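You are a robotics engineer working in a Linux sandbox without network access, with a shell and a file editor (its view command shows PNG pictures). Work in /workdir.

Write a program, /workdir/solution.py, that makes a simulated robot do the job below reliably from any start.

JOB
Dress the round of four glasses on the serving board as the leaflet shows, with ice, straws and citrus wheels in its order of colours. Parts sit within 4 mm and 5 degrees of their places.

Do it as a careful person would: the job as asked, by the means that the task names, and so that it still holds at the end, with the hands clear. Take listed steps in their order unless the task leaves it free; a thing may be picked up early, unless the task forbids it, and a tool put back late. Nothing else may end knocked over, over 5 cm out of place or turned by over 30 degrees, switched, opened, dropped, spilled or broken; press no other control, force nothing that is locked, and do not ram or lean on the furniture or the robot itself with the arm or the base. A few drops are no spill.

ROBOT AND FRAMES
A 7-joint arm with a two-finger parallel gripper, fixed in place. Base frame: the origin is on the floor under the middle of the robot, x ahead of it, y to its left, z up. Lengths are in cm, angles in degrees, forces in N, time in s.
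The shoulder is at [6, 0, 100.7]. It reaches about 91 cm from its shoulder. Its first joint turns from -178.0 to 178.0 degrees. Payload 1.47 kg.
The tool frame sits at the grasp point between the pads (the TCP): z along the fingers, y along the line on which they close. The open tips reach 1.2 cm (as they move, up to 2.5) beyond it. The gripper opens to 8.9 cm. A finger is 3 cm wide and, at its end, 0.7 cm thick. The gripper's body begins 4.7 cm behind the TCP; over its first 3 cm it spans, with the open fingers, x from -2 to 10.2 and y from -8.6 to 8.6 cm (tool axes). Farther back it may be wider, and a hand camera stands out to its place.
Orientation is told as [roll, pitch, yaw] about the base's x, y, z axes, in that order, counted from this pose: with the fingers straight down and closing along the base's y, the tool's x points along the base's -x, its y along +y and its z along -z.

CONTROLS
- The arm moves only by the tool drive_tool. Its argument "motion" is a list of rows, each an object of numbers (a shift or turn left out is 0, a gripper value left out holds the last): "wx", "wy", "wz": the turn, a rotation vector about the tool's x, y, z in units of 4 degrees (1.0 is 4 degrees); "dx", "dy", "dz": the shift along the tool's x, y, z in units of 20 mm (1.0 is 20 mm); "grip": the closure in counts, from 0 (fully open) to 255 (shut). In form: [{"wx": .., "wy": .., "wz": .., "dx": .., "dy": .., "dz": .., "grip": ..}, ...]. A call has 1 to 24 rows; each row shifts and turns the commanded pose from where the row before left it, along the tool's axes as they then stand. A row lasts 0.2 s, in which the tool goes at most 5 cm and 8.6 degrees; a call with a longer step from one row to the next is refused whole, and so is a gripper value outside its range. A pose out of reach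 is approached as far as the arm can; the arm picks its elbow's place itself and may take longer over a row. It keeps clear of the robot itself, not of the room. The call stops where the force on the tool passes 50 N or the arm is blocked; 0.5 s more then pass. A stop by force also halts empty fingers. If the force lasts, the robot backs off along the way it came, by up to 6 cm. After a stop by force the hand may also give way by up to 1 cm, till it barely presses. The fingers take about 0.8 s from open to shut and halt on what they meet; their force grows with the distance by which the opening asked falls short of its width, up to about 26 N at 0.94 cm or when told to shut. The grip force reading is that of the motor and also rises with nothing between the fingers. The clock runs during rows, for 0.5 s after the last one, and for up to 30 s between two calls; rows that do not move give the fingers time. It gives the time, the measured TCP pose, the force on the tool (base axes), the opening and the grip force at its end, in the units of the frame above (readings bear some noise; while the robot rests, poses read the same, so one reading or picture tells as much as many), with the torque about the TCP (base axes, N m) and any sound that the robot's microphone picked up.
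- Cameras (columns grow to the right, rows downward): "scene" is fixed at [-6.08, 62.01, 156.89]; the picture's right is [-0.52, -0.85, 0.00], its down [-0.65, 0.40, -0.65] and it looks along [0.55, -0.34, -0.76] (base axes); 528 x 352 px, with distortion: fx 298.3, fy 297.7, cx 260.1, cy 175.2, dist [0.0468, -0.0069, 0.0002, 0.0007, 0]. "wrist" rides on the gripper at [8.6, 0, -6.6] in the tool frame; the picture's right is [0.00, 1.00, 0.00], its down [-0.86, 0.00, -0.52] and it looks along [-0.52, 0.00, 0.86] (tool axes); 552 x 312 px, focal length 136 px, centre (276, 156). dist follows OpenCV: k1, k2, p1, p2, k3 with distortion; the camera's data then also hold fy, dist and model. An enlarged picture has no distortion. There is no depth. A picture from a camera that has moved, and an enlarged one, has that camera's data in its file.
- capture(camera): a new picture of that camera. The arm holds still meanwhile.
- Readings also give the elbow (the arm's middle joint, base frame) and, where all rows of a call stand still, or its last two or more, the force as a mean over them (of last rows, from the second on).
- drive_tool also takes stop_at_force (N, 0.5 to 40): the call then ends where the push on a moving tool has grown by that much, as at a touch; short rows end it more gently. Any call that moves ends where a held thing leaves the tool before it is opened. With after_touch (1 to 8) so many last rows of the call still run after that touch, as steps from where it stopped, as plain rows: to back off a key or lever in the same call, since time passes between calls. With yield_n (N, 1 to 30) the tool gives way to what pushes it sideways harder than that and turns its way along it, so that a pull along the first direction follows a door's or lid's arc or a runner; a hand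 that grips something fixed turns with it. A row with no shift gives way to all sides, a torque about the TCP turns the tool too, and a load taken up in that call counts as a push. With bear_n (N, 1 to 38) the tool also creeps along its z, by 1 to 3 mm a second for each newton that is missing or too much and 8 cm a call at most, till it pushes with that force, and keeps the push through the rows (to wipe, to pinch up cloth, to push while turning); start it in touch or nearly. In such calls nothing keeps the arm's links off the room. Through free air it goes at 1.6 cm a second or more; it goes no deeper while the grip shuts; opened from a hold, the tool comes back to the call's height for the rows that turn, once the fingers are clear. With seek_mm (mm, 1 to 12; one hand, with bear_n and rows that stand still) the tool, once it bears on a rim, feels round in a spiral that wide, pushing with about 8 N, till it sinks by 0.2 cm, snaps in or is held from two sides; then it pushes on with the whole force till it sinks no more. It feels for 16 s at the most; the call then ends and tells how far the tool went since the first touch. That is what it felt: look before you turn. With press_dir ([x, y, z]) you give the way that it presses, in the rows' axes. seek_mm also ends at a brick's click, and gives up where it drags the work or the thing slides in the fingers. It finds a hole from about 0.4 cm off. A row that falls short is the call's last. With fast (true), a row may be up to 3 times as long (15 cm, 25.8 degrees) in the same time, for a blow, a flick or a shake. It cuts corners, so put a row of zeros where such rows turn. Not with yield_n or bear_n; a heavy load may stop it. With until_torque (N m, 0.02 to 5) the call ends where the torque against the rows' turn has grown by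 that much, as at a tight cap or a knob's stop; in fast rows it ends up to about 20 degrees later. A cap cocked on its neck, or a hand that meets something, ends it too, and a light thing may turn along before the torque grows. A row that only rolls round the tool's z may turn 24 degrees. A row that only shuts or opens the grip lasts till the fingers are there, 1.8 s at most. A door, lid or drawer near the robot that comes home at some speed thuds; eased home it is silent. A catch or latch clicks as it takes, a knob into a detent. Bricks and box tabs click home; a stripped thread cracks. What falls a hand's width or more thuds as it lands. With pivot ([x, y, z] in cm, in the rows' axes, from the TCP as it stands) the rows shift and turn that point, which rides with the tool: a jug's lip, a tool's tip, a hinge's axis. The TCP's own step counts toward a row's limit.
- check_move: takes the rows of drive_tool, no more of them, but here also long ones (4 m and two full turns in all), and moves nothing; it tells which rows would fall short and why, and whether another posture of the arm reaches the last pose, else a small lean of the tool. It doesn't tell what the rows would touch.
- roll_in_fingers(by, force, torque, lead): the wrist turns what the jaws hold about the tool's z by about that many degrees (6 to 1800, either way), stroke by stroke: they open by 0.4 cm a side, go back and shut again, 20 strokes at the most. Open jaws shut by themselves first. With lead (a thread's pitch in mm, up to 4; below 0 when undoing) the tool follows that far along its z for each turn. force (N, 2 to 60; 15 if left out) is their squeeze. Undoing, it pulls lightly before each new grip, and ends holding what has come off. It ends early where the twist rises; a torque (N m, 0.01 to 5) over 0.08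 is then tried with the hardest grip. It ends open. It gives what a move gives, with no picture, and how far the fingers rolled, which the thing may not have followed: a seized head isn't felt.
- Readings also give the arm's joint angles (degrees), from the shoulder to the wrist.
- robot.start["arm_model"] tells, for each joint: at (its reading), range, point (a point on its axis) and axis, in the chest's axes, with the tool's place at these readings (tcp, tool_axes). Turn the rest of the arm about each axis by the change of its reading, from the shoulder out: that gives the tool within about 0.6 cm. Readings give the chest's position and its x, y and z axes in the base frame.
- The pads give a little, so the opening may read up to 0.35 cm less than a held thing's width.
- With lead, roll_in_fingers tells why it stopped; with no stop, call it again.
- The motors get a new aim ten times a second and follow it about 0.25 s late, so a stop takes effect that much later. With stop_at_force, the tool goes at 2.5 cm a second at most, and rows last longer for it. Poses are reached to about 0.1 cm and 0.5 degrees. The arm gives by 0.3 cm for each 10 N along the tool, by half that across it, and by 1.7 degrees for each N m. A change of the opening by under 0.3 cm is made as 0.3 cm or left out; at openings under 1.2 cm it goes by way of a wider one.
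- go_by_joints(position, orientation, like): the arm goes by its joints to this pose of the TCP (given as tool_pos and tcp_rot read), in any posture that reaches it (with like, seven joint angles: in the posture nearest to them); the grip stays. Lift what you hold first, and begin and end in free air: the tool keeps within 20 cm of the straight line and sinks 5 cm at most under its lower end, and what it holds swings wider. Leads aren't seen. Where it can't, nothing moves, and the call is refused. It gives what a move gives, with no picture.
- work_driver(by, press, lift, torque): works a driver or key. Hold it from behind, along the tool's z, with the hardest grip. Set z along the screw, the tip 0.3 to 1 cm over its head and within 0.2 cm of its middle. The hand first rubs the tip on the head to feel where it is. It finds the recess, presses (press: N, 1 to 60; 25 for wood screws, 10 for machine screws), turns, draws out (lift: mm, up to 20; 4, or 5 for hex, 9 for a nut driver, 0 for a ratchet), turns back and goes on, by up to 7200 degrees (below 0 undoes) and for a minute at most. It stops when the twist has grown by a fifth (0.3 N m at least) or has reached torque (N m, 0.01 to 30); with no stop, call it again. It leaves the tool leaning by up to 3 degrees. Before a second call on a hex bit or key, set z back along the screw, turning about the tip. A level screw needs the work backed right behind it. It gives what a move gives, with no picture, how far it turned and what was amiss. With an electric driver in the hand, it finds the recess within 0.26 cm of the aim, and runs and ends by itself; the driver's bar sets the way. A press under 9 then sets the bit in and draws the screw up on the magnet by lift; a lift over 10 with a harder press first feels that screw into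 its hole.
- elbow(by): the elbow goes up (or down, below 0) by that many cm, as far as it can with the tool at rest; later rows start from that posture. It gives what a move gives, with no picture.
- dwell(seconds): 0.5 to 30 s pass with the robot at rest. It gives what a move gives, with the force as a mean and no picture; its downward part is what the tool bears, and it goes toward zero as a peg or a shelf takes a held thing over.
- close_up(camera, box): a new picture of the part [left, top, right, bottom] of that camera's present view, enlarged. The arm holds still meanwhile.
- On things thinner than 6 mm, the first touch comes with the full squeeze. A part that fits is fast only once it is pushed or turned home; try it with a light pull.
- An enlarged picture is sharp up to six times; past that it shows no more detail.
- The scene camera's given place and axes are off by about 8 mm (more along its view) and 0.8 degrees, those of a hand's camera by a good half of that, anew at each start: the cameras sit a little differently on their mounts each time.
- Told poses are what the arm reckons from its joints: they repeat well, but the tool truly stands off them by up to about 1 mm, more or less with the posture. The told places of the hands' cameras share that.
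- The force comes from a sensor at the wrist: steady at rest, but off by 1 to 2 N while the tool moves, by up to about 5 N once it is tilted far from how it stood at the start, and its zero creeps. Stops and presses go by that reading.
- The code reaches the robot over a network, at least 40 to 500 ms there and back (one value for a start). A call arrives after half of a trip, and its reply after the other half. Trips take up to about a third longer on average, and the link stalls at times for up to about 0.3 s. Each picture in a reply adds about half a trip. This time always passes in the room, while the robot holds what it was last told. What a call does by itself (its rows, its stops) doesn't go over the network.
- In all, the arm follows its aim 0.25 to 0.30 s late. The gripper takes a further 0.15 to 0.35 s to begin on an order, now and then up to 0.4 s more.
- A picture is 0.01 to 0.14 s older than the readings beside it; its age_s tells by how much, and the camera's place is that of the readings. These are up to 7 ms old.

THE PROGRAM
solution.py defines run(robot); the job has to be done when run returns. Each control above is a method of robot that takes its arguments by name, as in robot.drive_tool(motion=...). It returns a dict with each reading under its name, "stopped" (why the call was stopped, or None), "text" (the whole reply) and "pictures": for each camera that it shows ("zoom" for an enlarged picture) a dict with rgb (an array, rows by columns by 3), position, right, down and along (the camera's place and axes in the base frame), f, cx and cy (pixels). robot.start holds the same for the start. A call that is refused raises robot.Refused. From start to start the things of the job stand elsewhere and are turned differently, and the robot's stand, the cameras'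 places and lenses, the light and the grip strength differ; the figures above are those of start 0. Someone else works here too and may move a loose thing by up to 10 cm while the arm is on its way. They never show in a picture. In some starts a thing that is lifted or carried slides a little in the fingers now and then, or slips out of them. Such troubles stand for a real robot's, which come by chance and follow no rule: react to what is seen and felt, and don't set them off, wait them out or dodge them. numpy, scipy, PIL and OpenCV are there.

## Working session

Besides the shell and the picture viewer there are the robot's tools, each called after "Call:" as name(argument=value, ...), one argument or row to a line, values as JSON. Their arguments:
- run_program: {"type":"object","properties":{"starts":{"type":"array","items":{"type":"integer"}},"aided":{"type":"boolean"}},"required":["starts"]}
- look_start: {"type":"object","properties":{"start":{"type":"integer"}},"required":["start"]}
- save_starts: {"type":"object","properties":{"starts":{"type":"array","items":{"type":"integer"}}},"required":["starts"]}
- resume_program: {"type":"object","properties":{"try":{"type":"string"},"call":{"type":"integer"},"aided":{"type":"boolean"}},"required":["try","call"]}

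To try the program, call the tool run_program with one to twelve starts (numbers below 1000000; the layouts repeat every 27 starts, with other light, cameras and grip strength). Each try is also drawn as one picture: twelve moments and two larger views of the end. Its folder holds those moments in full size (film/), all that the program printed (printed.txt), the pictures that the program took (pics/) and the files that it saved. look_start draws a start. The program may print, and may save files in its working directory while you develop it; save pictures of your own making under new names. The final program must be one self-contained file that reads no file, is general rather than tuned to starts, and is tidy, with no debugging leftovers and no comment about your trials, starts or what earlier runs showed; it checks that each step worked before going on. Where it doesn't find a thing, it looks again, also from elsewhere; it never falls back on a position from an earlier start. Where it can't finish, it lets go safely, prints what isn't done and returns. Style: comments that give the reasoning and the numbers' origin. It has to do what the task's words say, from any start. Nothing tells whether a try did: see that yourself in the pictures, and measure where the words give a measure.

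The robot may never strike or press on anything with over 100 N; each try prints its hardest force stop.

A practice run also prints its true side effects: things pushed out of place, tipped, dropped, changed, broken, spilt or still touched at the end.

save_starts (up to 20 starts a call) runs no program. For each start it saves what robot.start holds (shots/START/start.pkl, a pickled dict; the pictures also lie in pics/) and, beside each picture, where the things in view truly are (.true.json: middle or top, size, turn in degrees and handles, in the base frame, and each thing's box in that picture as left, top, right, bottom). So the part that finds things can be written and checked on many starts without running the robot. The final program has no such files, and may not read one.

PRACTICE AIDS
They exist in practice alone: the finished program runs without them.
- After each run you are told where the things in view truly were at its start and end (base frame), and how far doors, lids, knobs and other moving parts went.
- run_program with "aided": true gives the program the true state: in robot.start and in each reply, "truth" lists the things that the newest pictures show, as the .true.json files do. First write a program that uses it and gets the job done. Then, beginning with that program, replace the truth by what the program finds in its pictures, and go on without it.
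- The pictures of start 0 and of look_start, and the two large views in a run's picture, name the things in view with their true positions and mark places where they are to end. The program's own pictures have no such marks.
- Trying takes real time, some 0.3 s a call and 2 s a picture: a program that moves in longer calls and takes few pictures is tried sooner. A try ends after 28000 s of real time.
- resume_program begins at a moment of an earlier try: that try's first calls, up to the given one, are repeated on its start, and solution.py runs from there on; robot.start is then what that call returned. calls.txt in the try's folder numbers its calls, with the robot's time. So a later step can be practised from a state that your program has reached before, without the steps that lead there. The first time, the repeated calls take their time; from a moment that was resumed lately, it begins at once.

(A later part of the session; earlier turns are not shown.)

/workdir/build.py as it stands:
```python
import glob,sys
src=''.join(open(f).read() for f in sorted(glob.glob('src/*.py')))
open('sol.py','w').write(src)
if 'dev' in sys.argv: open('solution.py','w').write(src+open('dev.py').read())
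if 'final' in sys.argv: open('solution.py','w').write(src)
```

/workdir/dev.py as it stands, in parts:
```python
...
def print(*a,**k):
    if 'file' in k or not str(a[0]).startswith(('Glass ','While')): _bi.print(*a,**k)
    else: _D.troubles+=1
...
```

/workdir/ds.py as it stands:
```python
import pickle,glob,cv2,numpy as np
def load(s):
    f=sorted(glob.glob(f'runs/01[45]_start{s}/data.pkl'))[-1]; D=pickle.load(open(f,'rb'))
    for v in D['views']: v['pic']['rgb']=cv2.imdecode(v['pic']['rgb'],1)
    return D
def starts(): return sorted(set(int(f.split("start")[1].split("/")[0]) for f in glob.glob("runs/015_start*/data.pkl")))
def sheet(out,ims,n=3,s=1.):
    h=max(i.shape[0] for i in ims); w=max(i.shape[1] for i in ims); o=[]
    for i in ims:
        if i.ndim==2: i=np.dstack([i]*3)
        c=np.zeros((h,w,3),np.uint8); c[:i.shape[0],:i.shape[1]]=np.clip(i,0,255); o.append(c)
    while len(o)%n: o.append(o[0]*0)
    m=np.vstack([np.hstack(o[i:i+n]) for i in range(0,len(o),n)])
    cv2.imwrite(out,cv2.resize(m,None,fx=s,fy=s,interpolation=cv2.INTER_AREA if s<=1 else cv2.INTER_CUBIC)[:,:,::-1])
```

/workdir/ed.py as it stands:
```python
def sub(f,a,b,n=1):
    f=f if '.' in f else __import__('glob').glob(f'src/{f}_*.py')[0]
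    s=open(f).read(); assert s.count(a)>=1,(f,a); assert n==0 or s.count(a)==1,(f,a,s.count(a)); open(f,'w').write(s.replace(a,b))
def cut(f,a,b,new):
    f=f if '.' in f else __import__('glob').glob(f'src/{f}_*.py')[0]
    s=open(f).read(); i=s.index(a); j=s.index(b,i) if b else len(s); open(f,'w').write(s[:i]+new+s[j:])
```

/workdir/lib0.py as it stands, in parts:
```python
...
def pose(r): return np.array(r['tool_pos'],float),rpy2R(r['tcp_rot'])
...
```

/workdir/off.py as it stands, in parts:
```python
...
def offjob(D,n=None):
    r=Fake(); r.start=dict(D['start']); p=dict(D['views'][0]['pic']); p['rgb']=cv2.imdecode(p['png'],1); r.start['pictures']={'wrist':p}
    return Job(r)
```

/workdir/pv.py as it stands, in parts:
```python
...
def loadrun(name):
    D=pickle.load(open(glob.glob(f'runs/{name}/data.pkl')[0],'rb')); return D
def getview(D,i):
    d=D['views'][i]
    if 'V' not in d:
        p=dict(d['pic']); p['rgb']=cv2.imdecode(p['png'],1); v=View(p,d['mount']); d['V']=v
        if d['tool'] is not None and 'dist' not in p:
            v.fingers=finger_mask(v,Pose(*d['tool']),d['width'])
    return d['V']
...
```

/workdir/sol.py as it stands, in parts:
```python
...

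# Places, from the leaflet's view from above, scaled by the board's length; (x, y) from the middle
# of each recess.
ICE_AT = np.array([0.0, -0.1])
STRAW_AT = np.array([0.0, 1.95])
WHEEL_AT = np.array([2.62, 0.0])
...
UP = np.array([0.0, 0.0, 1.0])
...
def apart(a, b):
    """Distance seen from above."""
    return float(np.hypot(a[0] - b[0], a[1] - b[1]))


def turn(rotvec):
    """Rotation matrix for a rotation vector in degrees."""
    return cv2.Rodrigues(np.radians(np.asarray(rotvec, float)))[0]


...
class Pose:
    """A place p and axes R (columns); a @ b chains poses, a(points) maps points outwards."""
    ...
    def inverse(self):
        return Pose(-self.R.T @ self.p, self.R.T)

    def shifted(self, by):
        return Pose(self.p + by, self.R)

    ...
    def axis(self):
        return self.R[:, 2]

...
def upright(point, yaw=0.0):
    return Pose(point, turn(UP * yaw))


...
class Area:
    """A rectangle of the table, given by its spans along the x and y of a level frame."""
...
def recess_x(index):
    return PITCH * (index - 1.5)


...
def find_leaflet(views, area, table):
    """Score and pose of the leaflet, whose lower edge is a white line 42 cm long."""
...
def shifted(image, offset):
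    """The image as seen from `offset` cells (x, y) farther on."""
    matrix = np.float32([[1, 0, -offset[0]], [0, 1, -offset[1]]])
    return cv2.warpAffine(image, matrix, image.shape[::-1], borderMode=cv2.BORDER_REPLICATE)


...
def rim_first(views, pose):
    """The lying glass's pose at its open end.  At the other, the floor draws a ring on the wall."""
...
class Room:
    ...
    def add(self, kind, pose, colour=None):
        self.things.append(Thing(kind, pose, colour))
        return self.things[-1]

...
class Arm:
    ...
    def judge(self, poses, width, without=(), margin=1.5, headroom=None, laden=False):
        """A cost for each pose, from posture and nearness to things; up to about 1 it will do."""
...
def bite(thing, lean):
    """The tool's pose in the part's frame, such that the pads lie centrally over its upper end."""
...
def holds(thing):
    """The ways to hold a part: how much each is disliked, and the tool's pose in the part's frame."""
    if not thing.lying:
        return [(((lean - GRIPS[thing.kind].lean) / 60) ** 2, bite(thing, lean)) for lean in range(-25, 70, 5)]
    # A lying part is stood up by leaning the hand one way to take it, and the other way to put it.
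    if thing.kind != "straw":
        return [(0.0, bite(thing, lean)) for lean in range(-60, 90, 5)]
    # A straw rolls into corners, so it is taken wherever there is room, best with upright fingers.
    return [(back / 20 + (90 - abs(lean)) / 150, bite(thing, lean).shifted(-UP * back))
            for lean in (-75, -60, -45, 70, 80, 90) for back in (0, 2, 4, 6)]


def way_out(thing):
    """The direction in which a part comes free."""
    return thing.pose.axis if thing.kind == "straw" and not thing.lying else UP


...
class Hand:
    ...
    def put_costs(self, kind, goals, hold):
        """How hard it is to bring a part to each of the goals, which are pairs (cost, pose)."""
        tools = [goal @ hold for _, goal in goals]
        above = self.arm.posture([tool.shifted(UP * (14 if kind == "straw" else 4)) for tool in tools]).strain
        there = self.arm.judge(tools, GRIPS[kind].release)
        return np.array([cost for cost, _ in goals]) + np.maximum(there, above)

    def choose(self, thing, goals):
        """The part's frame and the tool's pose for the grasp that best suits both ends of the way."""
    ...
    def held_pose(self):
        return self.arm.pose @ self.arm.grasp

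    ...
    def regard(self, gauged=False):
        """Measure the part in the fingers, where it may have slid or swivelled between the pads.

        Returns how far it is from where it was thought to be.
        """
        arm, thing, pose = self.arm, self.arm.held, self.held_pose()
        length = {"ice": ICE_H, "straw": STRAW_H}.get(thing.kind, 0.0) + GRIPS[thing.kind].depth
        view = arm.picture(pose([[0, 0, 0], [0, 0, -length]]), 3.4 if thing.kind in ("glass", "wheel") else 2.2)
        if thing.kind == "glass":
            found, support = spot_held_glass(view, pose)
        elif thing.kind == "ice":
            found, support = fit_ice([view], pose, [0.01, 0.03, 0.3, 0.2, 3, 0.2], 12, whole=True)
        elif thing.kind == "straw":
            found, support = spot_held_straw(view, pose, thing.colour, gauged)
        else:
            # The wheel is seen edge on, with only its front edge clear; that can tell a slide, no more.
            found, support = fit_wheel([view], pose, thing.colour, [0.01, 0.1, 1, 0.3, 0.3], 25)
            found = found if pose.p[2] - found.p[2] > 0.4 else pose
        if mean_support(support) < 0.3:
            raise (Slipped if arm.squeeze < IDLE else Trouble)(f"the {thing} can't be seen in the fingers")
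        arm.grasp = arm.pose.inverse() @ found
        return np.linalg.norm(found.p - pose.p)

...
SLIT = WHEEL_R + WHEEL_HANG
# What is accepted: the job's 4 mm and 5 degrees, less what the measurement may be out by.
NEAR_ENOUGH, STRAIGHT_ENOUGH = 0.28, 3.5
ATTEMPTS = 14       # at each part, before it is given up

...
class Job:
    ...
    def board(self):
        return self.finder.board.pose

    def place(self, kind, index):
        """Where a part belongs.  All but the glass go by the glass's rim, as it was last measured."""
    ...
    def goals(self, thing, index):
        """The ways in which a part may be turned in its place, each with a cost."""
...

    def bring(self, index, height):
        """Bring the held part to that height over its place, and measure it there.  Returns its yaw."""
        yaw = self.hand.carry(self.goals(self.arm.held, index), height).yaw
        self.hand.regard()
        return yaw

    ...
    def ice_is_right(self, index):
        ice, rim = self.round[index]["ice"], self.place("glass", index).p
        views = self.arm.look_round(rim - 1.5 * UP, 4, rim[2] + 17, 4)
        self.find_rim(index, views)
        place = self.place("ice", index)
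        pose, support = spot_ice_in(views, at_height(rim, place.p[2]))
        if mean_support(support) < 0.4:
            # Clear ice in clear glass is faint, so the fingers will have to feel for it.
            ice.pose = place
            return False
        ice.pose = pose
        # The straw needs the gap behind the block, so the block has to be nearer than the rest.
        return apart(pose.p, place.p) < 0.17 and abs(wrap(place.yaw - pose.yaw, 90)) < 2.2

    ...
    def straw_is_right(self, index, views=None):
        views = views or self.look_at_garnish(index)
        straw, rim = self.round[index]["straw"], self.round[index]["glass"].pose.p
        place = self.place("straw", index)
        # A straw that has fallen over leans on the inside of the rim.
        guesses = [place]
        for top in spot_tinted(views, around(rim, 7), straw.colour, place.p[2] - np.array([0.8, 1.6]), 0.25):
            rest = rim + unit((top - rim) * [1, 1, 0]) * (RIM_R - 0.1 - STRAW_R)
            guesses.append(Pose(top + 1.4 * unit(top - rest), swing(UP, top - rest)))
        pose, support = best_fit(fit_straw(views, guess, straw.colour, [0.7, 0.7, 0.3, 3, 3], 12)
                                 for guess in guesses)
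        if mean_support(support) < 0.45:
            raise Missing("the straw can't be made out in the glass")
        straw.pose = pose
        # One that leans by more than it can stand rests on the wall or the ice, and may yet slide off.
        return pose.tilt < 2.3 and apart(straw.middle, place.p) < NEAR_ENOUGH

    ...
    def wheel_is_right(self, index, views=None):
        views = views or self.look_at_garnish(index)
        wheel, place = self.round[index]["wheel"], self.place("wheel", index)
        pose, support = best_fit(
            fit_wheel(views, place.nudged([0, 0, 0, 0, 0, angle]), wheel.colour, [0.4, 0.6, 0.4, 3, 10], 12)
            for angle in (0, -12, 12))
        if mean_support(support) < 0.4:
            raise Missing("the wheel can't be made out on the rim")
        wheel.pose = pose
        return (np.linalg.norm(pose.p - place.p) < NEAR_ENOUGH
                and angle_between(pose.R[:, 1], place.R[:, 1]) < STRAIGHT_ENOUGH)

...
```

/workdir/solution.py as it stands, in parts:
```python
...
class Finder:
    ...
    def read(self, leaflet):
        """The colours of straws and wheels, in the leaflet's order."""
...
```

```bash
cd /workdir && cat > t24.py <<'E'
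from pv import *
import sys,re
for name in sys.argv[1:]:
    D=pickle.load(open(f'runs/{name}/data.pkl','rb')); clock={l['n']:l.get('clock',0) for l in D['log']}
    B=[t for v in D['views'] for t in v['truth'] if 'board' in t['name']][-1]; R=turn(UP*B['yaw']); c=np.array(B['centre'])
    print(name)
    for i in range(4):
        g0=c+R[:,0]*recess_x(i); out=[]; last=None
        for v in D['views']:
            S=[t for t in v['truth'] if 'cocktail straw' in t['name'] and apart(t['centre'],g0)<3]
            G=[t for t in v['truth'] if 'glass' in t['name'] and apart(t['centre'],g0)<1]
            if not S or not G: continue
            t=S[0]; p=(np.array(t['centre'])-G[0]['centre'])@R; tl=min(t['tilt'],180-t['tilt']); z=t['centre'][2]
            if z>86.1: s='^'
            else: s='%.1f,%.1f/%d'%(p[0],p[1],tl)
            if last is None or (s=='^')!=(last[0]=='^') or (s!='^' and (np.hypot(*(p-last[1])[:2])>.17 or abs(tl-last[2])>1)):
                out.append('%d:%s'%(clock.get(v['n'],0),s)); last=(s,p,tl)
            T=clock.get(v['n'],0)
        print('  ',i,' '.join(out),'..%d'%T)
E
python t24.py 029_start0 029_start1 029_start2 029_start4 029_start5 029_start6 030_start10 030_start4 030_start5 030_start7 030_start8 030_start9; grep -h "XX wall" runs/026*/log.txt runs/027*/log.txt | wc -l
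```

```text
029_start0
   0 0:^ 0:-0.0,1.7/0 0:^ 0:0.1,1.7/0 0:^ 0:0.2,1.6/1 0:^ 0:0.2,1.8/0 ..0
   1 0:^ 0:0.0,1.9/0 ..0
   2 0:^ 0:-0.1,1.8/0 ..0
   3 0:^ 0:0.1,1.7/0 ..0
029_start1
   0 0:^ 0:-0.0,2.0/0 ..0
   1 0:^ 0:-0.1,1.8/0 ..0
   2 0:^ 0:0.1,1.9/1 0:-0.1,1.9/0 ..0
   3 0:^ 0:-0.2,1.6/3 0:^ 0:0.2,1.9/0 ..0
029_start2
   0 0:^ 0:0.1,1.7/0 0:^ 0:0.2,1.7/1 0:^ 0:0.2,1.9/1 ..0
   1 0:^ 0:0.1,2.0/0 ..0
   2 0:^ 0:0.0,1.9/0 ..0
   3 0:^ 0:0.0,1.7/0 0:^ 0:0.1,1.9/4 0:^ 0:-1.5,1.2/9 0:^ 0:0.1,2.0/2 0:0.0,1.8/0 0:0.7,1.7/5 0:^ 0:-0.1,1.2/5 0:^ 0:0.0,1.9/0 ..0
029_start4
   0 0:^ 0:0.1,1.8/1 ..0
   1 0:^ 0:-0.1,1.9/1 0:-0.1,1.7/1 ..0
   2 0:^ 0:-0.3,1.6/0 0:^ 0:-0.1,1.6/0 0:^ 0:-0.2,1.7/1 ..0
   3  ..0
029_start5
   0 0:^ 0:0.0,1.9/1 0:0.2,1.8/0 ..0
   1  ..0
   2  ..0
   3 0:^ 0:0.1,1.9/1 0:1.0,1.7/7 0:^ 0:0.1,1.9/0 ..0
029_start6
   0 0:^ 0:0.0,1.8/0 0:-0.2,1.8/0 ..0
   1 0:^ 0:0.0,1.9/1 0:-0.1,1.7/0 ..0
   2 0:^ 0:-0.1,1.9/0 ..0
   3 0:^ 0:-0.1,2.0/0 ..0
030_start10
   0  ..0
   1 0:^ 0:-1.0,1.7/6 0:^ 0:0.1,2.1/0 0:^ 0:0.2,1.8/1 0:-0.1,1.9/0 0:^ 0:0.1,2.0/0 0:^ 0:-0.1,2.1/0 0:^ 0:-0.1,2.0/0 0:^ 0:-0.1,1.8/0 0:^ 0:0.0,2.0/1 ..0
   2 0:^ 0:0.1,2.1/1 0:^ 0:0.1,2.1/0 0:^ 0:-0.1,2.1/1 0:^ 0:-1.1,1.6/8 0:^ 0:-0.1,2.0/0 0:^ 0:0.1,2.1/0 0:^ 0:0.1,1.9/0 0:^ ..0
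   3  ..0
030_start4
   0  ..0
   1 0:^ 0:-0.2,1.9/0 0:^ 0:-0.0,2.0/0 0:^ 0:1.0,1.6/7 0:^ 0:-0.1,1.9/0 0:^ 0:-0.2,2.0/1 0:-0.0,1.8/0 0:^ 0:0.8,1.7/10 0:^ 0:0.1,1.8/0 0:^ 0:0.1,2.0/1 ..0
   2 0:^ 0:-0.1,1.9/1 0:^ 0:-0.1,1.9/0 0:^ 0:-0.0,2.0/1 0:0.3,1.9/1 0:^ 0:-0.0,2.0/0 0:^ 0:0.0,1.8/0 0:^ 0:0.0,2.1/0 0:^ 0:0.2,2.0/1 0:^ ..0
   3  ..0
030_start5
   0  ..0
   1 0:^ 0:-0.1,2.1/0 0:^ 0:-1.2,1.5/8 0:^ 0:-0.1,2.1/0 0:^ 0:0.0,2.1/0 0:^ 0:1.1,1.6/7 0:^ 0:-0.1,2.0/0 0:^ 0:0.0,2.0/0 0:^ 0:-0.1,2.0/0 ..0
   2 0:^ 0:1.0,1.6/6 0:^ 0:0.0,2.0/0 0:^ 0:0.1,2.0/1 0:^ 0:0.1,2.0/0 0:^ 0:-0.1,2.0/0 0:^ 0:-0.1,1.9/0 0:^ 0:0.0,2.0/0 0:^ ..0
   3  ..0
030_start7
   0  ..0
   1 0:^ 0:0.1,2.0/0 0:^ 0:0.1,2.0/0 0:^ 0:-0.2,1.6/2 0:-1.1,1.6/7 0:^ 0:-1.0,1.7/7 0:^ 0:0.0,2.1/0 0:^ 0:-1.1,1.6/6 0:^ 0:-1.0,1.5/7 0:^ 0:0.2,1.8/1 ..0
   2 0:^ 0:-0.1,2.1/0 0:^ 0:0.1,2.0/0 0:^ 0:-1.0,1.7/6 0:^ 0:0.1,1.9/0 0:^ 0:0.0,2.1/0 0:^ 0:0.1,1.8/0 0:^ 0:-0.1,2.0/1 0:^ ..0
   3  ..0
030_start8
   0  ..0
   1 0:^ 0:-0.0,1.9/0 0:^ 0:0.1,1.8/0 0:^ 0:-0.1,1.9/1 0:-0.0,1.7/0 0:^ 0:-1.1,1.5/8 0:^ 0:0.3,1.8/2 0:-0.0,1.9/0 0:-0.0,1.7/0 0:^ 0:-0.0,1.9/0 0:^ 0:-0.1,1.7/0 0:^ 0:0.1,1.9/0 ..0
   2 0:^ 0:0.1,1.8/0 0:^ 0:0.1,1.8/0 0:^ 0:0.0,2.1/0 0:^ 0:-0.9,1.7/6 0:^ 0:0.0,2.0/0 0:^ 0:-0.0,1.9/0 0:^ 0:0.1,2.0/0 0:^ ..0
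   3  ..0
030_start9
   0  ..0
   1 0:^ 0:0.2,1.8/0 0:^ 0:-0.0,1.9/0 0:^ 0:0.8,1.8/6 0:^ 0:0.0,1.8/0 0:^ 0:0.0,1.7/0 0:^ 0:0.1,1.9/1 0:0.2,1.8/0 0:^ 0:0.1,1.9/0 0:^ 0:-0.0,2.1/0 ..0
   2 0:^ 0:0.1,1.9/0 0:^ 0:-1.0,1.6/7 0:^ 0:0.2,1.8/0 0:^ 0:-0.2,1.9/0 0:^ 0:-0.2,1.8/2 0:0.1,1.8/1 0:^ 0:0.1,1.8/2 0:-0.0,1.9/0 0:^ 0:-0.1,1.8/1 0:^ ..0
   3  ..0
65
```

```bash
cd /workdir && for s in 15 19; do echo "--- $s"; grep -n "XX dropped glass" -A45 runs/032_start$s/log.txt | grep -v "fit glass measure\|leads" | cut -c1-170 | head -32; done
```

```text
--- 15
58:[140 p48 196s] XX dropped glass 50 56 109
59-[140 p48 196s] TROUBLE in serve injected slip
60-[142 p48 201s]  ! search_round
62-[148 p51 207s] == glass 3
64-[154 p54 214s] TROUBLE in choose there is no room to take hold of the glass
65-[156 p54 218s] == glass 3
67-[162 p57 224s] TROUBLE in choose there is no room to take hold of the glass
68-[164 p57 230s] == glass 3
70-[170 p60 235s] TROUBLE in choose there is no room to take hold of the glass
71-[172 p60 240s] == glass 3
73-[178 p63 245s] TROUBLE in choose there is no room to take hold of the glass
74-[180 p63 250s] == glass 3
76-[186 p66 255s] TROUBLE in choose there is no room to take hold of the glass
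77-[188 p66 260s] == glass 3
79-[194 p69 265s] TROUBLE in choose there is no room to take hold of the glass
80-[196 p69 270s] == ice 0
81-[200 p71 274s]    fit ice measure [71, 72] sup 0.93 0.99 mv -0.11 0.10 0.14 rot 0.0 0.0 -0.8 err -0.10 0.08 0.14 tilt 0.0/0 yaw -0.9
82-[200 p71 274s]  choose ice polar 50 39 84 -28 -5 cost 0.00
83-[204 p72 279s]    fit ice pick [73] sup 0.69 mv 0.07 0.03 0.00 rot 0.0 -0.0 -0.4 err -0.01 -0.04 0.11 tilt 0.0/0 yaw -1.1
84-[208 p72 285s]  picked w 2.79 F 28.0
85-[210 p72 289s]  carried polar 58 59 102 -96 -5
86-[211 p73 289s]    fit ice regard [74] sup 0.72 mv 0.00 -0.03 -0.23 rot -0.1 0.3 -0.0 err -0.04 -0.01 -0.13 tilt 0.3/0 yaw -0.3
87-[212 p74 289s]    fit glass find_rim [75] sup 0.75 mv -0.15 0.05 0.00 rot -0.0 0.0 0.0 err -0.15 -0.01 -0.18 tilt 0.0/0
88-[216 p74 300s]  lower rest 0.04 F -0.5 -0.6 0.8 T 0.02 -0.04 0.00
89-[222 p76 306s]    fit glass find_rim [76, 77] sup 1.00 0.98 mv 0.23 -0.11 -0.02 rot 0.0 0.0 0.0 err -0.02 -0.02 -0.20 tilt 0.0/0
90-[222 p76 306s]    fit ice ice_is_right [76, 77] sup 0.76 0.75 mv 0.08 0.04 -0.04 rot -0.0 0.0 1.3 err 0.02 -0.07 -0.30 tilt 0.0/0 yaw 0.3
91-[222 p76 306s]  WRONG ice 0 -0.05 -0.06 -0.04 yaw -10.3 tilt 0.0
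92-[229 p76 319s] == ice 0
93-[231 p77 321s] LIKE 63 -3 0 126 -2 40 6 got 53 -3 10 126 -2 40 6
94-[233 p78 322s]    fit glass find_rim [78, 79] sup 0.88 0.98 mv -0.07 0.04 -0.05 rot 0.0 0.0 -0.0 err -0.02 0.06 -0.25 tilt 0.0/0
95-[233 p78 322s]    fit ice ice_is_right [78, 79] sup 0.80 0.86 mv -0.03 0.04 -0.11 rot 0.0 0.0 0.7 err -0.03 0.02 -0.37 tilt 0.0/0 yaw -0.3
96-[233 p78 322s]  WRONG ice 0 0.02 -0.05 -0.11 yaw -5.9 tilt 0.0
--- 19
58:[138 p48 221s] XX dropped glass 53 62 110
59-[138 p48 221s] TROUBLE in serve injected slip
60-[140 p48 224s] == glass 3
62-[146 p50 233s]  ! search_round
65-[158 p56 248s]  choose glass polar 37 68 78 -124 -20 cost 1.64
66-[161 p57 254s]    fit glass pick [58] sup 0.74 mv -0.00 -0.01 -0.10 rot -0.5 -0.0 -0.0 err 0.16 -0.05 0.07 tilt 90.3/90
67-[163 p57 257s] TROUBLE in pick the fingers met something on their way to the glass
68-[164 p57 261s] == glass 3
70-[171 p60 271s]  choose glass polar 36 68 78 56 29 cost 2.14
71-[175 p61 277s]    fit glass pick [62] sup 0.70 mv -0.00 -0.03 -0.09 rot -0.7 -0.0 -0.0 err -0.16 -0.12 0.11 tilt 89.2/90
72-[177 p61 280s] TROUBLE in pick the fingers met something on their way to the glass
73-[178 p61 284s] == glass 3
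75-[185 p64 292s] TROUBLE in choose there is no room to take hold of the glass
76-[186 p64 296s] == glass 3
78-[192 p67 304s] TROUBLE in choose there is no room to take hold of the glass
79-[193 p67 308s] == glass 3
81-[199 p70 315s] TROUBLE in choose there is no room to take hold of the glass
82-[200 p70 319s] == glass 3
84-[206 p73 326s] TROUBLE in choose there is no room to take hold of the glass
85-[207 p73 330s] == ice 0
86-[211 p75 334s]    fit ice measure [75, 76] sup 0.92 0.94 mv -0.04 -0.13 0.16 rot -0.0 0.0 1.1 err 0.03 -0.19 0.12 tilt 0.0/0 yaw -0.4
87-[211 p75 334s]  choose ice polar 70 55 85 -3 -0 cost 0.00
88-[215 p76 340s]    fit ice pick [77] sup 0.86 mv -0.06 0.05 0.00 rot 0.0 -0.0 1.6 err -0.03 -0.14 0.13 tilt 0.0/0 yaw 1.1
89-[219 p76 347s]  picked w 2.8 F 27.7
90-[222 p76 351s]  carried polar 54 56 102 -3 0
91-[223 p77 351s]    fit ice regard [78] sup 0.53 mv -0.01 -0.07 -0.01 rot -0.3 -0.6 -0.1 err 0.08 -0.12 0.08 tilt 0.7/0 yaw 0.6
92-[224 p78 351s]    fit glass find_rim [79] sup 0.75 mv 0.02 -0.01 -0.01 rot 0.0 -0.0 0.0 err -0.01 -0.21 0.12 tilt 0.0/0
93-[228 p78 362s]  lower rest 0.02 F 0.1 -0.1 -0.2 T 0.01 -0.02 -0.02
94-[232 p79 367s] LIKE 59 -6 0 129 -2 40 7 got 52 -6 6 129 -1 40 6
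95-[234 p80 369s]    fit glass find_rim [80, 81] sup 1.00 0.98 mv 0.01 -0.00 -0.01 rot 0.0 0.0 0.0 err -0.02 -0.22 0.11 tilt 0.0/0
96-[234 p80 369s]    fit ice ice_is_right [80, 81] sup 0.56 0.53 mv 0.05 0.00 0.11 rot -0.0 0.0 1.7 err 0.02 -0.22 0.06 tilt 0.0/0 yaw -0.3
97-[234 p80 369s]  RIGHT ice 0 -0.02 0.00 0.11 yaw 1.0 tilt 0.0
```

```bash
cd /workdir && cat off.py; cat ed.py; sed -n 30,60p pv.py
```

```text
from pv import *
class Fake:
    class Refused(Exception): pass
def offjob(D,n=None):
    r=Fake(); r.start=dict(D['start']); p=dict(D['views'][0]['pic']); p['rgb']=cv2.imdecode(p['png'],1); r.start['pictures']={'wrist':p}
    return Job(r)
def sub(f,a,b,n=1):
    f=f if '.' in f else __import__('glob').glob(f'src/{f}_*.py')[0]
    s=open(f).read(); assert s.count(a)>=1,(f,a); assert n==0 or s.count(a)==1,(f,a,s.count(a)); open(f,'w').write(s.replace(a,b))
def cut(f,a,b,new):
    f=f if '.' in f else __import__('glob').glob(f'src/{f}_*.py')[0]
    s=open(f).read(); i=s.index(a); j=s.index(b,i) if b else len(s); open(f,'w').write(s[:i]+new+s[j:])
    for c in last.values():
        dots(v,model(v,c['kind'],Pose(*c['pose'])),k,(255,0,0),im); dots(v,model(v,c['kind'],Pose(*c['out'])),k,(0,255,0),im)
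    cv2.putText(im,str(i),(3,14),0,.5,(255,255,0),1); return im
if __name__=='__main__':
    import sys
    ims=[]
    for a in sys.argv[1:]:
        if 'start' in a: D=loadrun(a)
        else: ims.append(show(D,int(a)))
    sheet('v/a.png',ims,3 if len(ims)>4 else 2,1 if len(ims)>4 else 1.4)
```

```bash
cd /workdir && python pv.py 032_start15 51 52 53 032_start19 55 57 58
```

```text
(no output)
```

View /workdir/v/a.png

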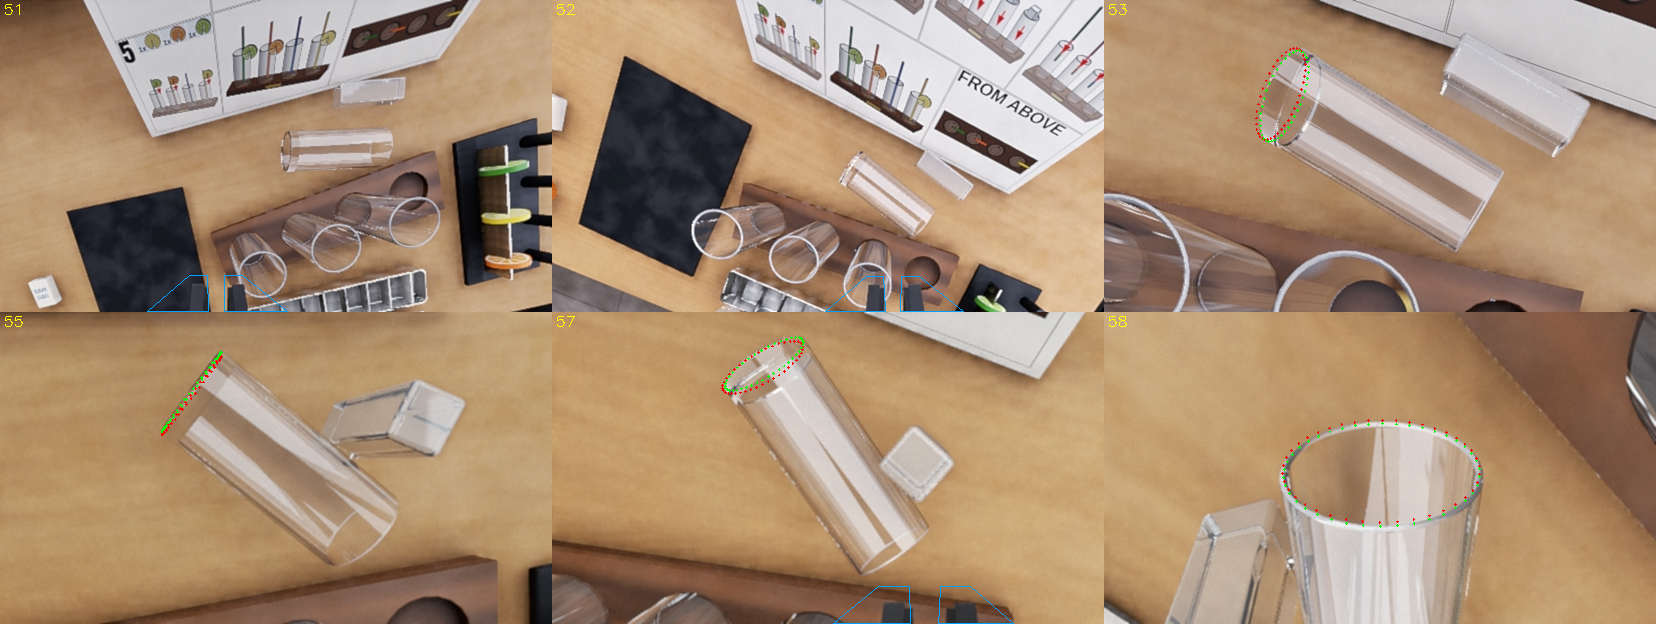

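```bash
cd /workdir && python - <<'E'
from ed import *
cut('i',"    # A lying part is stood up by leaning","def way_out",'''    # A lying part is stood up by leaning the hand one way to take it, and the other way to put it.
    if thing.kind == "ice":
        return [(0.0, bite(thing, lean)) for lean in range(-60, 90, 5)]
    # Round parts roll into corners, so they are taken wherever there is room, best with upright fingers.
    return [(back / 20 + (90 - abs(lean)) / 150, bite(thing, lean).shifted(-UP * back))
            for lean in (-75, -60, -45, 50, 60, 70, 80, 90) for back in (0, 2, 4, 6)]


''')
sub('i','''        arm, thing, pose = self.arm, self.arm.held, self.held_pose()
        length =''','''        arm, thing, pose = self.arm, self.arm.held, self.held_pose()
        if thing.kind == "glass" and arm.grasp.inverse()(arm.lens.p)[2] < -1.0:
            return 0.0      # the rim doesn't show from below, so the touch in the recess has to tell
        length =''')
sub('a','''# Places, from the leaflet's view from above, scaled by the board's length; (x, y) from the middle
# of each recess.
ICE_AT = np.array([0.0, -0.1])''','''# Places, from the leaflet's view from above, scaled by the board's length; (x, y) from the middle
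# of each recess.  The ice is drawn 0.1 in front of the middle; it is set nearer to the straw, so that
# a straw that creeps up to it is still in its own place.
ICE_AT = np.array([0.0, -0.02])''')
sub('j','''return apart(pose.p, place.p) < 0.17 and''','''return apart(pose.p, place.p) < 0.14 and''')
sub('j','''# What is accepted: the job's 4 mm and 5 degrees, less what the measurement may be out by.
NEAR_ENOUGH, STRAIGHT_ENOUGH = 0.28, 3.5
''','''# What is accepted: the job's 4 mm and 5 degrees, less what the measurement may be out by.
NEAR_ENOUGH, JUST_NEAR_ENOUGH, STRAIGHT_ENOUGH = 0.27, 0.33, 3.5
''')
sub('j','''    def bring(self, index, height):''','''    def leeway(self, part):
        """How far off a part may be.  One that has passed before, or been put often, gets a bit more."""
        return JUST_NEAR_ENOUGH if part in self.right or self.attempts[part] > ATTEMPTS / 2 else NEAR_ENOUGH

    def bring(self, index, height):''')
sub('j','''apart(straw.middle, place.p) < NEAR_ENOUGH''','''apart(straw.middle, place.p) < self.leeway(("straw", index))''')
sub('j','''np.linalg.norm(pose.p - place.p) < NEAR_ENOUGH''','''np.linalg.norm(pose.p - place.p) < self.leeway(("wheel", index))''')
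E
python build.py; cat > t25.py <<'E'
from off import *
import sys
for name,vid in (('032_start15',55),('032_start19',57),('032_start0',None),('032_start2',None),('032_start17',None),('032_start18',None)):
    D=loadrun(name); job=offjob(D); room=job.room; room.headroom=16
    cs=[c for c in D['cases'] if c['kind']=='glass' and c['ctx']=='measure' and abs(c['out'][1][2,2])<.3]
    if not cs: print(name,'none'); continue
    c=cs[0]; vid=c['views'][-1]; pose=rim_first([getview(D,i) for i in c['views']],Pose(*c['out']))
    T={}
    for v in D['views'][:vid+1]:
        if v['n']>D['views'][vid]['n']-22:
            for t in v['truth']: T[t['name'],tuple(np.round(np.array(t['centre'])/3))]=t
    bp=[c for c in D['cases'] if c['kind']=='board'][-1]['out']; job.finder.board=room.add('board',Pose(*bp))
    room.add('leaflet',find_leaflet([getview(D,i) for i in range(9,21)],Area(upright(bp[0],job.board.yaw if job.board.R[:,1]@bp[0]>0 else job.board.yaw+180),(-45,45),(5,50)),74)[1])
    for t in T.values():
        p=np.array(t['centre'])
        if 'glass' in t['name'] and t['tilt']<20: room.add('glass',upright(p+UP*6.75))
        if 'ice b' in t['name'] and (t['tilt']<20 or t['tilt']>160): room.add('ice',upright(p+UP*4.4,t['yaw']))
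    g=room.add('glass',pose); goals=job.goals(g,3)
    try:
        fr,tool=job.hand.choose(g,goals); hold=fr.inverse()@tool
        print(name,'lean %.0f'%np.degrees(np.arctan2(hold.axis[0],-hold.axis[2])),'z %.1f'%hold.p[2],'pick %.2f'%job.arm.judge([tool],8,[g])[0],'put %.2f'%job.hand.put_costs('glass',goals,hold).min())
    except Trouble as e: print(name,e)
E
python t25.py
```

```text
032_start15 there is no room to take hold of the glass
032_start19 lean 80 z -9.0 pick 0.50 put 2.65
032_start0 lean -60 z -2.5 pick 0.12 put 0.35
032_start2 lean -60 z -2.5 pick 0.00 put 0.00
032_start17 lean 80 z -3.0 pick 0.00 put 0.27
032_start18 lean 80 z -3.0 pick 0.24 put 0.19
```

```bash
cd /workdir && python build.py dev && python -c "import ast;ast.parse(open('solution.py').read())" && df -h /workdir | tail -1 && du -sh runs
```

```text
/dev/vda        252G  5.7G   76G   7% /
4.2G	runs
```

Call:
run_program(
  starts=[7,8,10,11,13,14],
  aided=true,
)

```text
start 7: the program ran to its end; ended at 786 s after 546 calls; force stops 0; side effects: none; picture: runs/033_start7/film.png
truly, at the start (base frame, cm): serving board middle [44.4, 39.4, 75.1], turned -43.0 degrees; collins glass middle [4.9, 53.3, 81.1], turned -86.0 degrees; long ice block middle [53.5, 49.5, 78.4], turned 177.0 degrees; cocktail straw middle [72.7, 18.4, 84.3], turned 142.0 degrees; lime wheel middle [69.5, 25.9, 78.4], turned -38.0 degrees; collins glass middle [24.9, 62.6, 81.3], turned -156.0 degrees; long ice block middle [14.2, 48.2, 79.0], turned -165.0 degrees; cocktail straw middle [65.3, 8.9, 84.3], turned 142.0 degrees; orange wheel middle [61.0, 14.8, 78.4], turned -38.0 degrees; collins glass middle [35.4, 66.3, 81.1], turned -65.0 degrees; long ice block middle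 [37.5, 34.4, 78.4], turned -107.0 degrees; cocktail straw middle [76.3, 23.2, 84.3], turned 142.0 degrees; collins glass middle [21.4, 53.3, 81.3], turned 14.0 degrees; long ice block middle [54.4, 5.1, 78.4], turned -19.0 degrees; cocktail straw middle [69.0, 13.7, 84.3], turned 142.0 degrees; lemon wheel middle [65.3, 20.3, 78.4], turned -38.0 degrees
truly, at the end (base frame, cm): serving board middle [44.4, 39.4, 75.1], turned -43.0 degrees; collins glass middle [35.2, 48.2, 81.9], turned -159.0 degrees; long ice block middle [53.7, 30.7, 80.8], turned 46.0 degrees; cocktail straw middle [36.6, 49.6, 85.9], turned 179.0 degrees; lime wheel middle [37.1, 46.4, 88.1], turned 138.0 degrees; collins glass middle [47.6, 36.5, 81.9], turned 116.0 degrees; long ice block middle [47.5, 36.5, 80.8], turned 48.0 degrees; cocktail straw middle [42.8, 43.6, 85.9], turned 178.0 degrees; orange wheel middle [43.4, 40.6, 88.1], turned 138.0 degrees; collins glass middle [53.8, 30.8, 81.9], turned 180.0 degrees; long ice block middle [35.1, 48.0, 80.8], turned 137.0 degrees; cocktail straw middle [49.0, 38.0, 85.9], turned 179.0 degrees; collins glass middle [41.5, 42.3, 81.9], turned -148.0 degrees; long ice block middle [41.6, 42.1, 80.8], turned -42.0 degrees; cocktail straw middle [55.1, 32.3, 85.9], turned 179.0 degrees; lemon wheel middle [55.7, 29.2, 88.1], turned 138.0 degrees
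The round is dressed.
calls 546 troubles 0 clock 786 real 717

start 8: the program ran to its end; ended at 820 s after 611 calls; force stops 0; side effects: none; picture: runs/033_start8/film.png
truly, at the start (base frame, cm): serving board middle [53.7, -11.3, 75.1], turned -84.0 degrees; collins glass middle [39.2, 7.8, 81.1], turned -88.0 degrees; long ice block middle [44.0, -21.4, 78.4], turned 92.0 degrees; cocktail straw middle [41.5, -43.4, 84.3], turned 90.0 degrees; lime wheel middle [45.5, -36.4, 78.4], turned -90.0 degrees; collins glass middle [66.9, 22.6, 80.7], turned 131.0 degrees; long ice block middle [38.6, 24.6, 79.0], turned -57.0 degrees; cocktail straw middle [29.5, -43.3, 84.3], turned 90.0 degrees; orange wheel middle [31.5, -36.3, 78.4], turned -90.0 degrees; collins glass middle [28.4, 18.2, 81.0], turned -16.0 degrees; long ice block middle [30.2, 3.6, 75.4], turned -114.0 degrees; cocktail straw middle [47.5, -43.4, 84.3], turned 90.0 degrees; collins glass middle [56.5, 16.4, 81.3], turned 145.0 degrees; long ice block middle [48.8, -51.2, 78.4], turned -175.0 degrees; cocktail straw middle [35.5, -43.4, 84.3], turned 90.0 degrees; lemon wheel middle [38.5, -36.4, 78.4], turned -90.0 degrees
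truly, at the end (base frame, cm): serving board middle [53.7, -11.3, 75.1], turned -84.0 degrees; collins glass middle [53.3, -7.1, 81.9], turned -65.0 degrees; long ice block middle [53.1, -7.1, 80.8], turned 6.0 degrees; cocktail straw middle [54.5, 1.7, 85.9], turned 149.0 degrees; lime wheel middle [52.8, -1.0, 88.1], turned 96.0 degrees; collins glass middle [55.0, -24.0, 81.9], turned 62.0 degrees; long ice block middle [52.5, 1.5, 80.8], turned -175.0 degrees; cocktail straw middle [55.2, -6.9, 85.9], turned 149.0 degrees; orange wheel middle [53.6, -9.6, 88.1], turned -84.0 degrees; collins glass middle [52.6, 1.5, 81.9], turned -145.0 degrees; long ice block middle [55.0, -24.1, 80.8], turned 96.0 degrees; cocktail straw middle [56.2, -15.4, 85.9], turned -174.0 degrees; collins glass middle [54.2, -15.6, 81.9], turned 91.0 degrees; long ice block middle [54.1, -15.5, 80.8], turned 96.0 degrees; cocktail straw middle [57.1, -23.9, 85.9], turned 150.0 degrees; lemon wheel middle [55.2, -26.6, 88.1], turned 96.0 degrees
The round is dressed.
calls 610 troubles 0 clock 820 real 766

start 10: the program ran to its end; ended at 843 s after 574 calls; force stops 0; side effects: none; picture: runs/033_start10/film.png
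truly, at the start (base frame, cm): serving board middle [54.8, 30.0, 75.1], turned -45.0 degrees; collins glass middle [33.7, 58.8, 81.3], turned -93.0 degrees; long ice block middle [20.3, 38.0, 79.0], turned 142.0 degrees; cocktail straw middle [77.6, 9.2, 84.3], turned 136.0 degrees; lime wheel middle [75.4, 16.9, 78.4], turned -44.0 degrees; collins glass middle [24.6, 53.2, 81.3], turned -72.0 degrees; long ice block middle [58.7, 15.0, 78.4], turned -152.0 degrees; cocktail straw middle [69.2, 0.6, 84.3], turned 136.0 degrees; orange wheel middle [65.6, 6.9, 78.4], turned -44.0 degrees; collins glass middle [54.2, 44.5, 80.7], turned -171.0 degrees; long ice block middle [42.8, 29.2, 78.4], turned -16.0 degrees; cocktail straw middle [81.8, 13.5, 84.3], turned 136.0 degrees; collins glass middle [16.3, 46.1, 81.3], turned 62.0 degrees; long ice block middle [45.0, 9.3, 78.4], turned 149.0 degrees; cocktail straw middle [73.4, 4.9, 84.3], turned 136.0 degrees; lemon wheel middle [70.5, 11.9, 78.4], turned -44.0 degrees
truly, at the end (base frame, cm): serving board middle [54.8, 30.0, 75.1], turned -45.0 degrees; collins glass middle [57.9, 27.0, 81.9], turned 112.0 degrees; long ice block middle [51.8, 33.0, 80.8], turned 134.0 degrees; cocktail straw middle [47.2, 40.2, 85.9], turned -179.0 degrees; lime wheel middle [47.7, 37.2, 88.1], turned 134.0 degrees; collins glass middle [51.8, 33.0, 81.9], turned 126.0 degrees; long ice block middle [63.6, 20.9, 80.8], turned 136.0 degrees; cocktail straw middle [53.0, 34.3, 85.9], turned -160.0 degrees; orange wheel middle [53.5, 31.2, 88.1], turned 135.0 degrees; collins glass middle [63.7, 21.0, 81.9], turned 69.0 degrees; long ice block middle [57.8, 27.0, 80.8], turned -134.0 degrees; cocktail straw middle [59.4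, 28.3, 85.9], turned 166.0 degrees; collins glass middle [45.9, 39.0, 81.9], turned -119.0 degrees; long ice block middle [45.8, 39.0, 80.8], turned 136.0 degrees; cocktail straw middle [65.0, 22.5, 85.9], turned -171.0 degrees; lemon wheel middle [65.5, 19.2, 88.1], turned 134.0 degrees
The round is dressed.
calls 574 troubles 0 clock 843 real 784

start 11: the program ran to its end; ended at 774 s after 553 calls; force stops 0; side effects: none; picture: runs/033_start11/film.png
truly, at the start (base frame, cm): serving board middle [44.0, 45.2, 75.1], turned -48.0 degrees; collins glass middle [21.1, 52.4, 81.1], turned -101.0 degrees; long ice block middle [27.6, 68.7, 79.0], turned -133.0 degrees; cocktail straw middle [65.5, 19.0, 84.3], turned 132.0 degrees; lime wheel middle [63.7, 26.8, 78.4], turned -48.0 degrees; collins glass middle [44.7, 67.6, 80.7], turned 4.0 degrees; long ice block middle [28.5, 30.7, 78.4], turned 12.0 degrees; cocktail straw middle [56.6, 10.9, 84.3], turned 132.0 degrees; orange wheel middle [53.4, 17.4, 78.4], turned -48.0 degrees; collins glass middle [7.3, 58.8, 81.3], turned 44.0 degrees; long ice block middle [54.7, 47.7, 78.4], turned 96.0 degrees; cocktail straw middle [69.9, 23.0, 84.3], turned 132.0 degrees; collins glass middle [19.9, 71.7, 81.3], turned 86.0 degrees; long ice block middle [26.0, 53.1, 75.4], turned 17.0 degrees; cocktail straw middle [61.0, 14.9, 84.3], turned 132.0 degrees; lemon wheel middle [58.6, 22.1, 78.4], turned -48.0 degrees
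truly, at the end (base frame, cm): serving board middle [44.0, 45.2, 75.1], turned -48.0 degrees; collins glass middle [35.4, 54.5, 81.9], turned 108.0 degrees; long ice block middle [46.8, 42.1, 80.8], turned 132.0 degrees; cocktail straw middle [37.0, 55.8, 85.9], turned 150.0 degrees; lime wheel middle [37.1, 52.6, 88.1], turned 131.0 degrees; collins glass middle [52.7, 35.7, 81.9], turned -90.0 degrees; long ice block middle [35.4, 54.4, 80.8], turned -49.0 degrees; cocktail straw middle [42.6, 49.7, 85.9], turned 150.0 degrees; orange wheel middle [42.8, 46.5, 88.1], turned 131.0 degrees; collins glass middle [41.2, 48.4, 81.9], turned -139.0 degrees; long ice block middle [41.1, 48.2, 80.8], turned 42.0 degrees; cocktail straw middle [48.5, 43.5, 85.9], turned 155.0 degrees; collins glass middle [47.0, 42.1, 81.9], turned -36.0 degrees; long ice block middle [52.6, 35.7, 80.8], turned 42.0 degrees; cocktail straw middle [54.1, 37.0, 85.9], turned 155.0 degrees; lemon wheel middle [54.3, 33.8, 88.1], turned 132.0 degrees
The round is dressed.
calls 553 troubles 0 clock 774 real 720

start 13: the program ran to its end; ended at 882 s after 581 calls; force stops 0; side effects: none; picture: runs/033_start13/film.png
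truly, at the start (base frame, cm): serving board middle [50.9, 37.6, 75.1], turned -45.0 degrees; collins glass middle [51.1, 58.2, 80.7], turned -119.0 degrees; long ice block middle [50.6, 26.5, 78.4], turned 15.0 degrees; cocktail straw middle [68.2, 11.9, 84.3], turned 138.0 degrees; lime wheel middle [65.7, 19.6, 78.4], turned -42.0 degrees; collins glass middle [34.2, 81.0, 81.1], turned 114.0 degrees; long ice block middle [24.8, 65.6, 79.0], turned 163.0 degrees; cocktail straw middle [60.2, 3.0, 84.3], turned 138.0 degrees; orange wheel middle [56.4, 9.1, 78.4], turned -42.0 degrees; collins glass middle [25.6, 52.4, 81.3], turned -176.0 degrees; long ice block middle [44.9, 16.8, 78.4], turned -168.0 degrees; cocktail straw middle [72.2, 16.4, 84.3], turned 138.0 degrees; collins glass middle [30.0, 60.2, 81.3], turned 57.0 degrees; long ice block middle [27.6, 42.5, 78.4], turned 21.0 degrees; cocktail straw middle [64.2, 7.4, 84.3], turned 138.0 degrees; lemon wheel middle [61.0, 14.3, 78.4], turned -42.0 degrees
truly, at the end (base frame, cm): serving board middle [50.9, 37.6, 75.1], turned -45.0 degrees; collins glass middle [54.0, 34.5, 81.9], turned 151.0 degrees; long ice block middle [53.9, 34.5, 80.8], turned -46.0 degrees; cocktail straw middle [43.1, 48.2, 85.9], turned -174.0 degrees; lime wheel middle [43.8, 44.9, 88.1], turned -45.0 degrees; collins glass middle [60.0, 28.8, 81.9], turned 143.0 degrees; long ice block middle [60.0, 28.7, 80.8], turned 45.0 degrees; cocktail straw middle [49.1, 42.1, 85.9], turned -171.0 degrees; orange wheel middle [49.6, 38.8, 88.1], turned 135.0 degrees; collins glass middle [41.9, 46.7, 81.9], turned 19.0 degrees; long ice block middle [41.8, 46.6, 80.8], turned 135.0 degrees; cocktail straw middle [55.5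, 35.7, 85.9], turned 159.0 degrees; collins glass middle [47.8, 40.7, 81.9], turned -94.0 degrees; long ice block middle [47.7, 40.6, 80.8], turned -46.0 degrees; cocktail straw middle [61.4, 30.1, 85.9], turned 176.0 degrees; lemon wheel middle [61.8, 26.9, 88.1], turned 135.0 degrees
The round is dressed.
calls 581 troubles 0 clock 881 real 807

start 14: the program ran to its end; ended at 1139 s after 683 calls; force stops 0; side effects: none; picture: runs/033_start14/film.png
truly, at the start (base frame, cm): serving board middle [50.0, -7.5, 75.1], turned -90.0 degrees; collins glass middle [39.9, 18.3, 81.3], turned 86.0 degrees; long ice block middle [41.6, -22.8, 78.4], turned 29.0 degrees; cocktail straw middle [59.9, -42.6, 84.3], turned 87.0 degrees; lime wheel middle [64.3, -35.8, 78.4], turned -93.0 degrees; collins glass middle [32.5, 31.3, 81.3], turned -37.0 degrees; long ice block middle [61.9, -6.9, 78.4], turned -158.0 degrees; cocktail straw middle [48.0, -42.0, 84.3], turned 87.0 degrees; orange wheel middle [50.3, -35.1, 78.4], turned -93.0 degrees; collins glass middle [63.6, 8.0, 80.7], turned 142.0 degrees; long ice block middle [26.6, -20.1, 78.4], turned -47.0 degrees; cocktail straw middle [65.9, -42.9, 84.3], turned 87.0 degrees; collins glass middle [63.9, 21.5, 80.7], turned -28.0 degrees; long ice block middle [57.7, -1.1, 78.4], turned 9.0 degrees; cocktail straw middle [54.0, -42.3, 84.3], turned 87.0 degrees; lemon wheel middle [57.3, -35.5, 78.4], turned -93.0 degrees
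truly, at the end (base frame, cm): serving board middle [50.0, -7.5, 75.1], turned -90.0 degrees; collins glass middle [50.0, 5.3, 81.9], turned 71.0 degrees; long ice block middle [49.9, -3.0, 80.8], turned -92.0 degrees; cocktail straw middle [51.8, 5.3, 85.9], turned 118.0 degrees; lime wheel middle [49.9, 2.7, 88.1], turned 90.0 degrees; collins glass middle [49.9, -3.0, 81.9], turned 116.0 degrees; long ice block middle [49.8, -20.2, 80.8], turned 89.0 degrees; cocktail straw middle [51.9, -3.2, 85.9], turned 133.0 degrees; orange wheel middle [49.9, -5.6, 88.1], turned 90.0 degrees; collins glass middle [49.9, -20.2, 81.9], turned 84.0 degrees; long ice block middle [49.9, 5.2, 80.8], turned -89.0 degrees; cocktail straw middle [51.9, -11.7, 85.9], turned 122.0 degrees; collins glass middle [50.0, -11.7, 81.9], turned -177.0 degrees; long ice block middle [49.9, -11.7, 80.8], turned -91.0 degrees; cocktail straw middle [51.9, -20.1, 85.9], turned -126.0 degrees; lemon wheel middle [49.9, -22.8, 88.1], turned 89.0 degrees
The round is dressed.
calls 682 troubles 1 clock 1138 real 1016
```

```bash
cd /workdir && ls runs/033_start14 && grep -c . runs/033_start14/calls.txt && grep -h "TROUBLE\|STOP\|REFUSED" runs/033_*/log.txt; for r in runs/033_*; do echo $r glass $(grep -c "WRONG glass" $r/log.txt) ice $(grep -c "WRONG ice" $r/log.txt) straw $(grep -c "WRONG straw" $r/log.txt) wheel $(grep -c "WRONG wheel" $r/log.txt); done; cat st.py | head -30
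```

```text
calls.txt
data.pkl
film
film.png
log.txt
pics
printed.txt
solution.py
682
[44 p18 64s] REFUSED go_by_joints it found no way there; nothing moved -83 -37 0 124 8 88 -62
[122 p40 199s] STOP stopped in row 5: the held thing left the tool; the commanded pose is now the measured one
[122 p40 199s] TROUBLE in carry the glass slipped out of the fingers
[44 p18 53s] REFUSED go_by_joints it found no way there; nothing moved -87 -37 0 124 8 89 -62
runs/033_start10 glass 0 ice 4 straw 1 wheel 0
runs/033_start11 glass 0 ice 4 straw 0 wheel 0
runs/033_start13 glass 0 ice 5 straw 0 wheel 0
runs/033_start14 glass 0 ice 4 straw 4 wheel 0
runs/033_start7 glass 0 ice 4 straw 0 wheel 0
runs/033_start8 glass 0 ice 6 straw 1 wheel 0
import sys,glob,re,numpy as np,collections
S=collections.defaultdict(list)
for r in sorted(sum([glob.glob(f'runs/{a}*/log.txt') for a in sys.argv[1:]],[])):
    for l in open(r):
        m=re.search(r'fit (\w+) (\w+) .*sup ([\d. na]+) mv.* err (\S+) (\S+) (\S+) tilt (\S+)/(\d+)',l)
        if m and min(map(float,m[3].split()))>.5:
            e=[float(m[i]) for i in (4,5,6)]
            if np.abs(e).max()<1: S[m[1],m[2]].append(e)
for k,v in sorted(S.items()): print(k,len(v),'mean',np.round(np.mean(v,0),2),'sd',np.round(np.std(v,0),2),'max',np.round(np.abs(v).max(0),2))
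```

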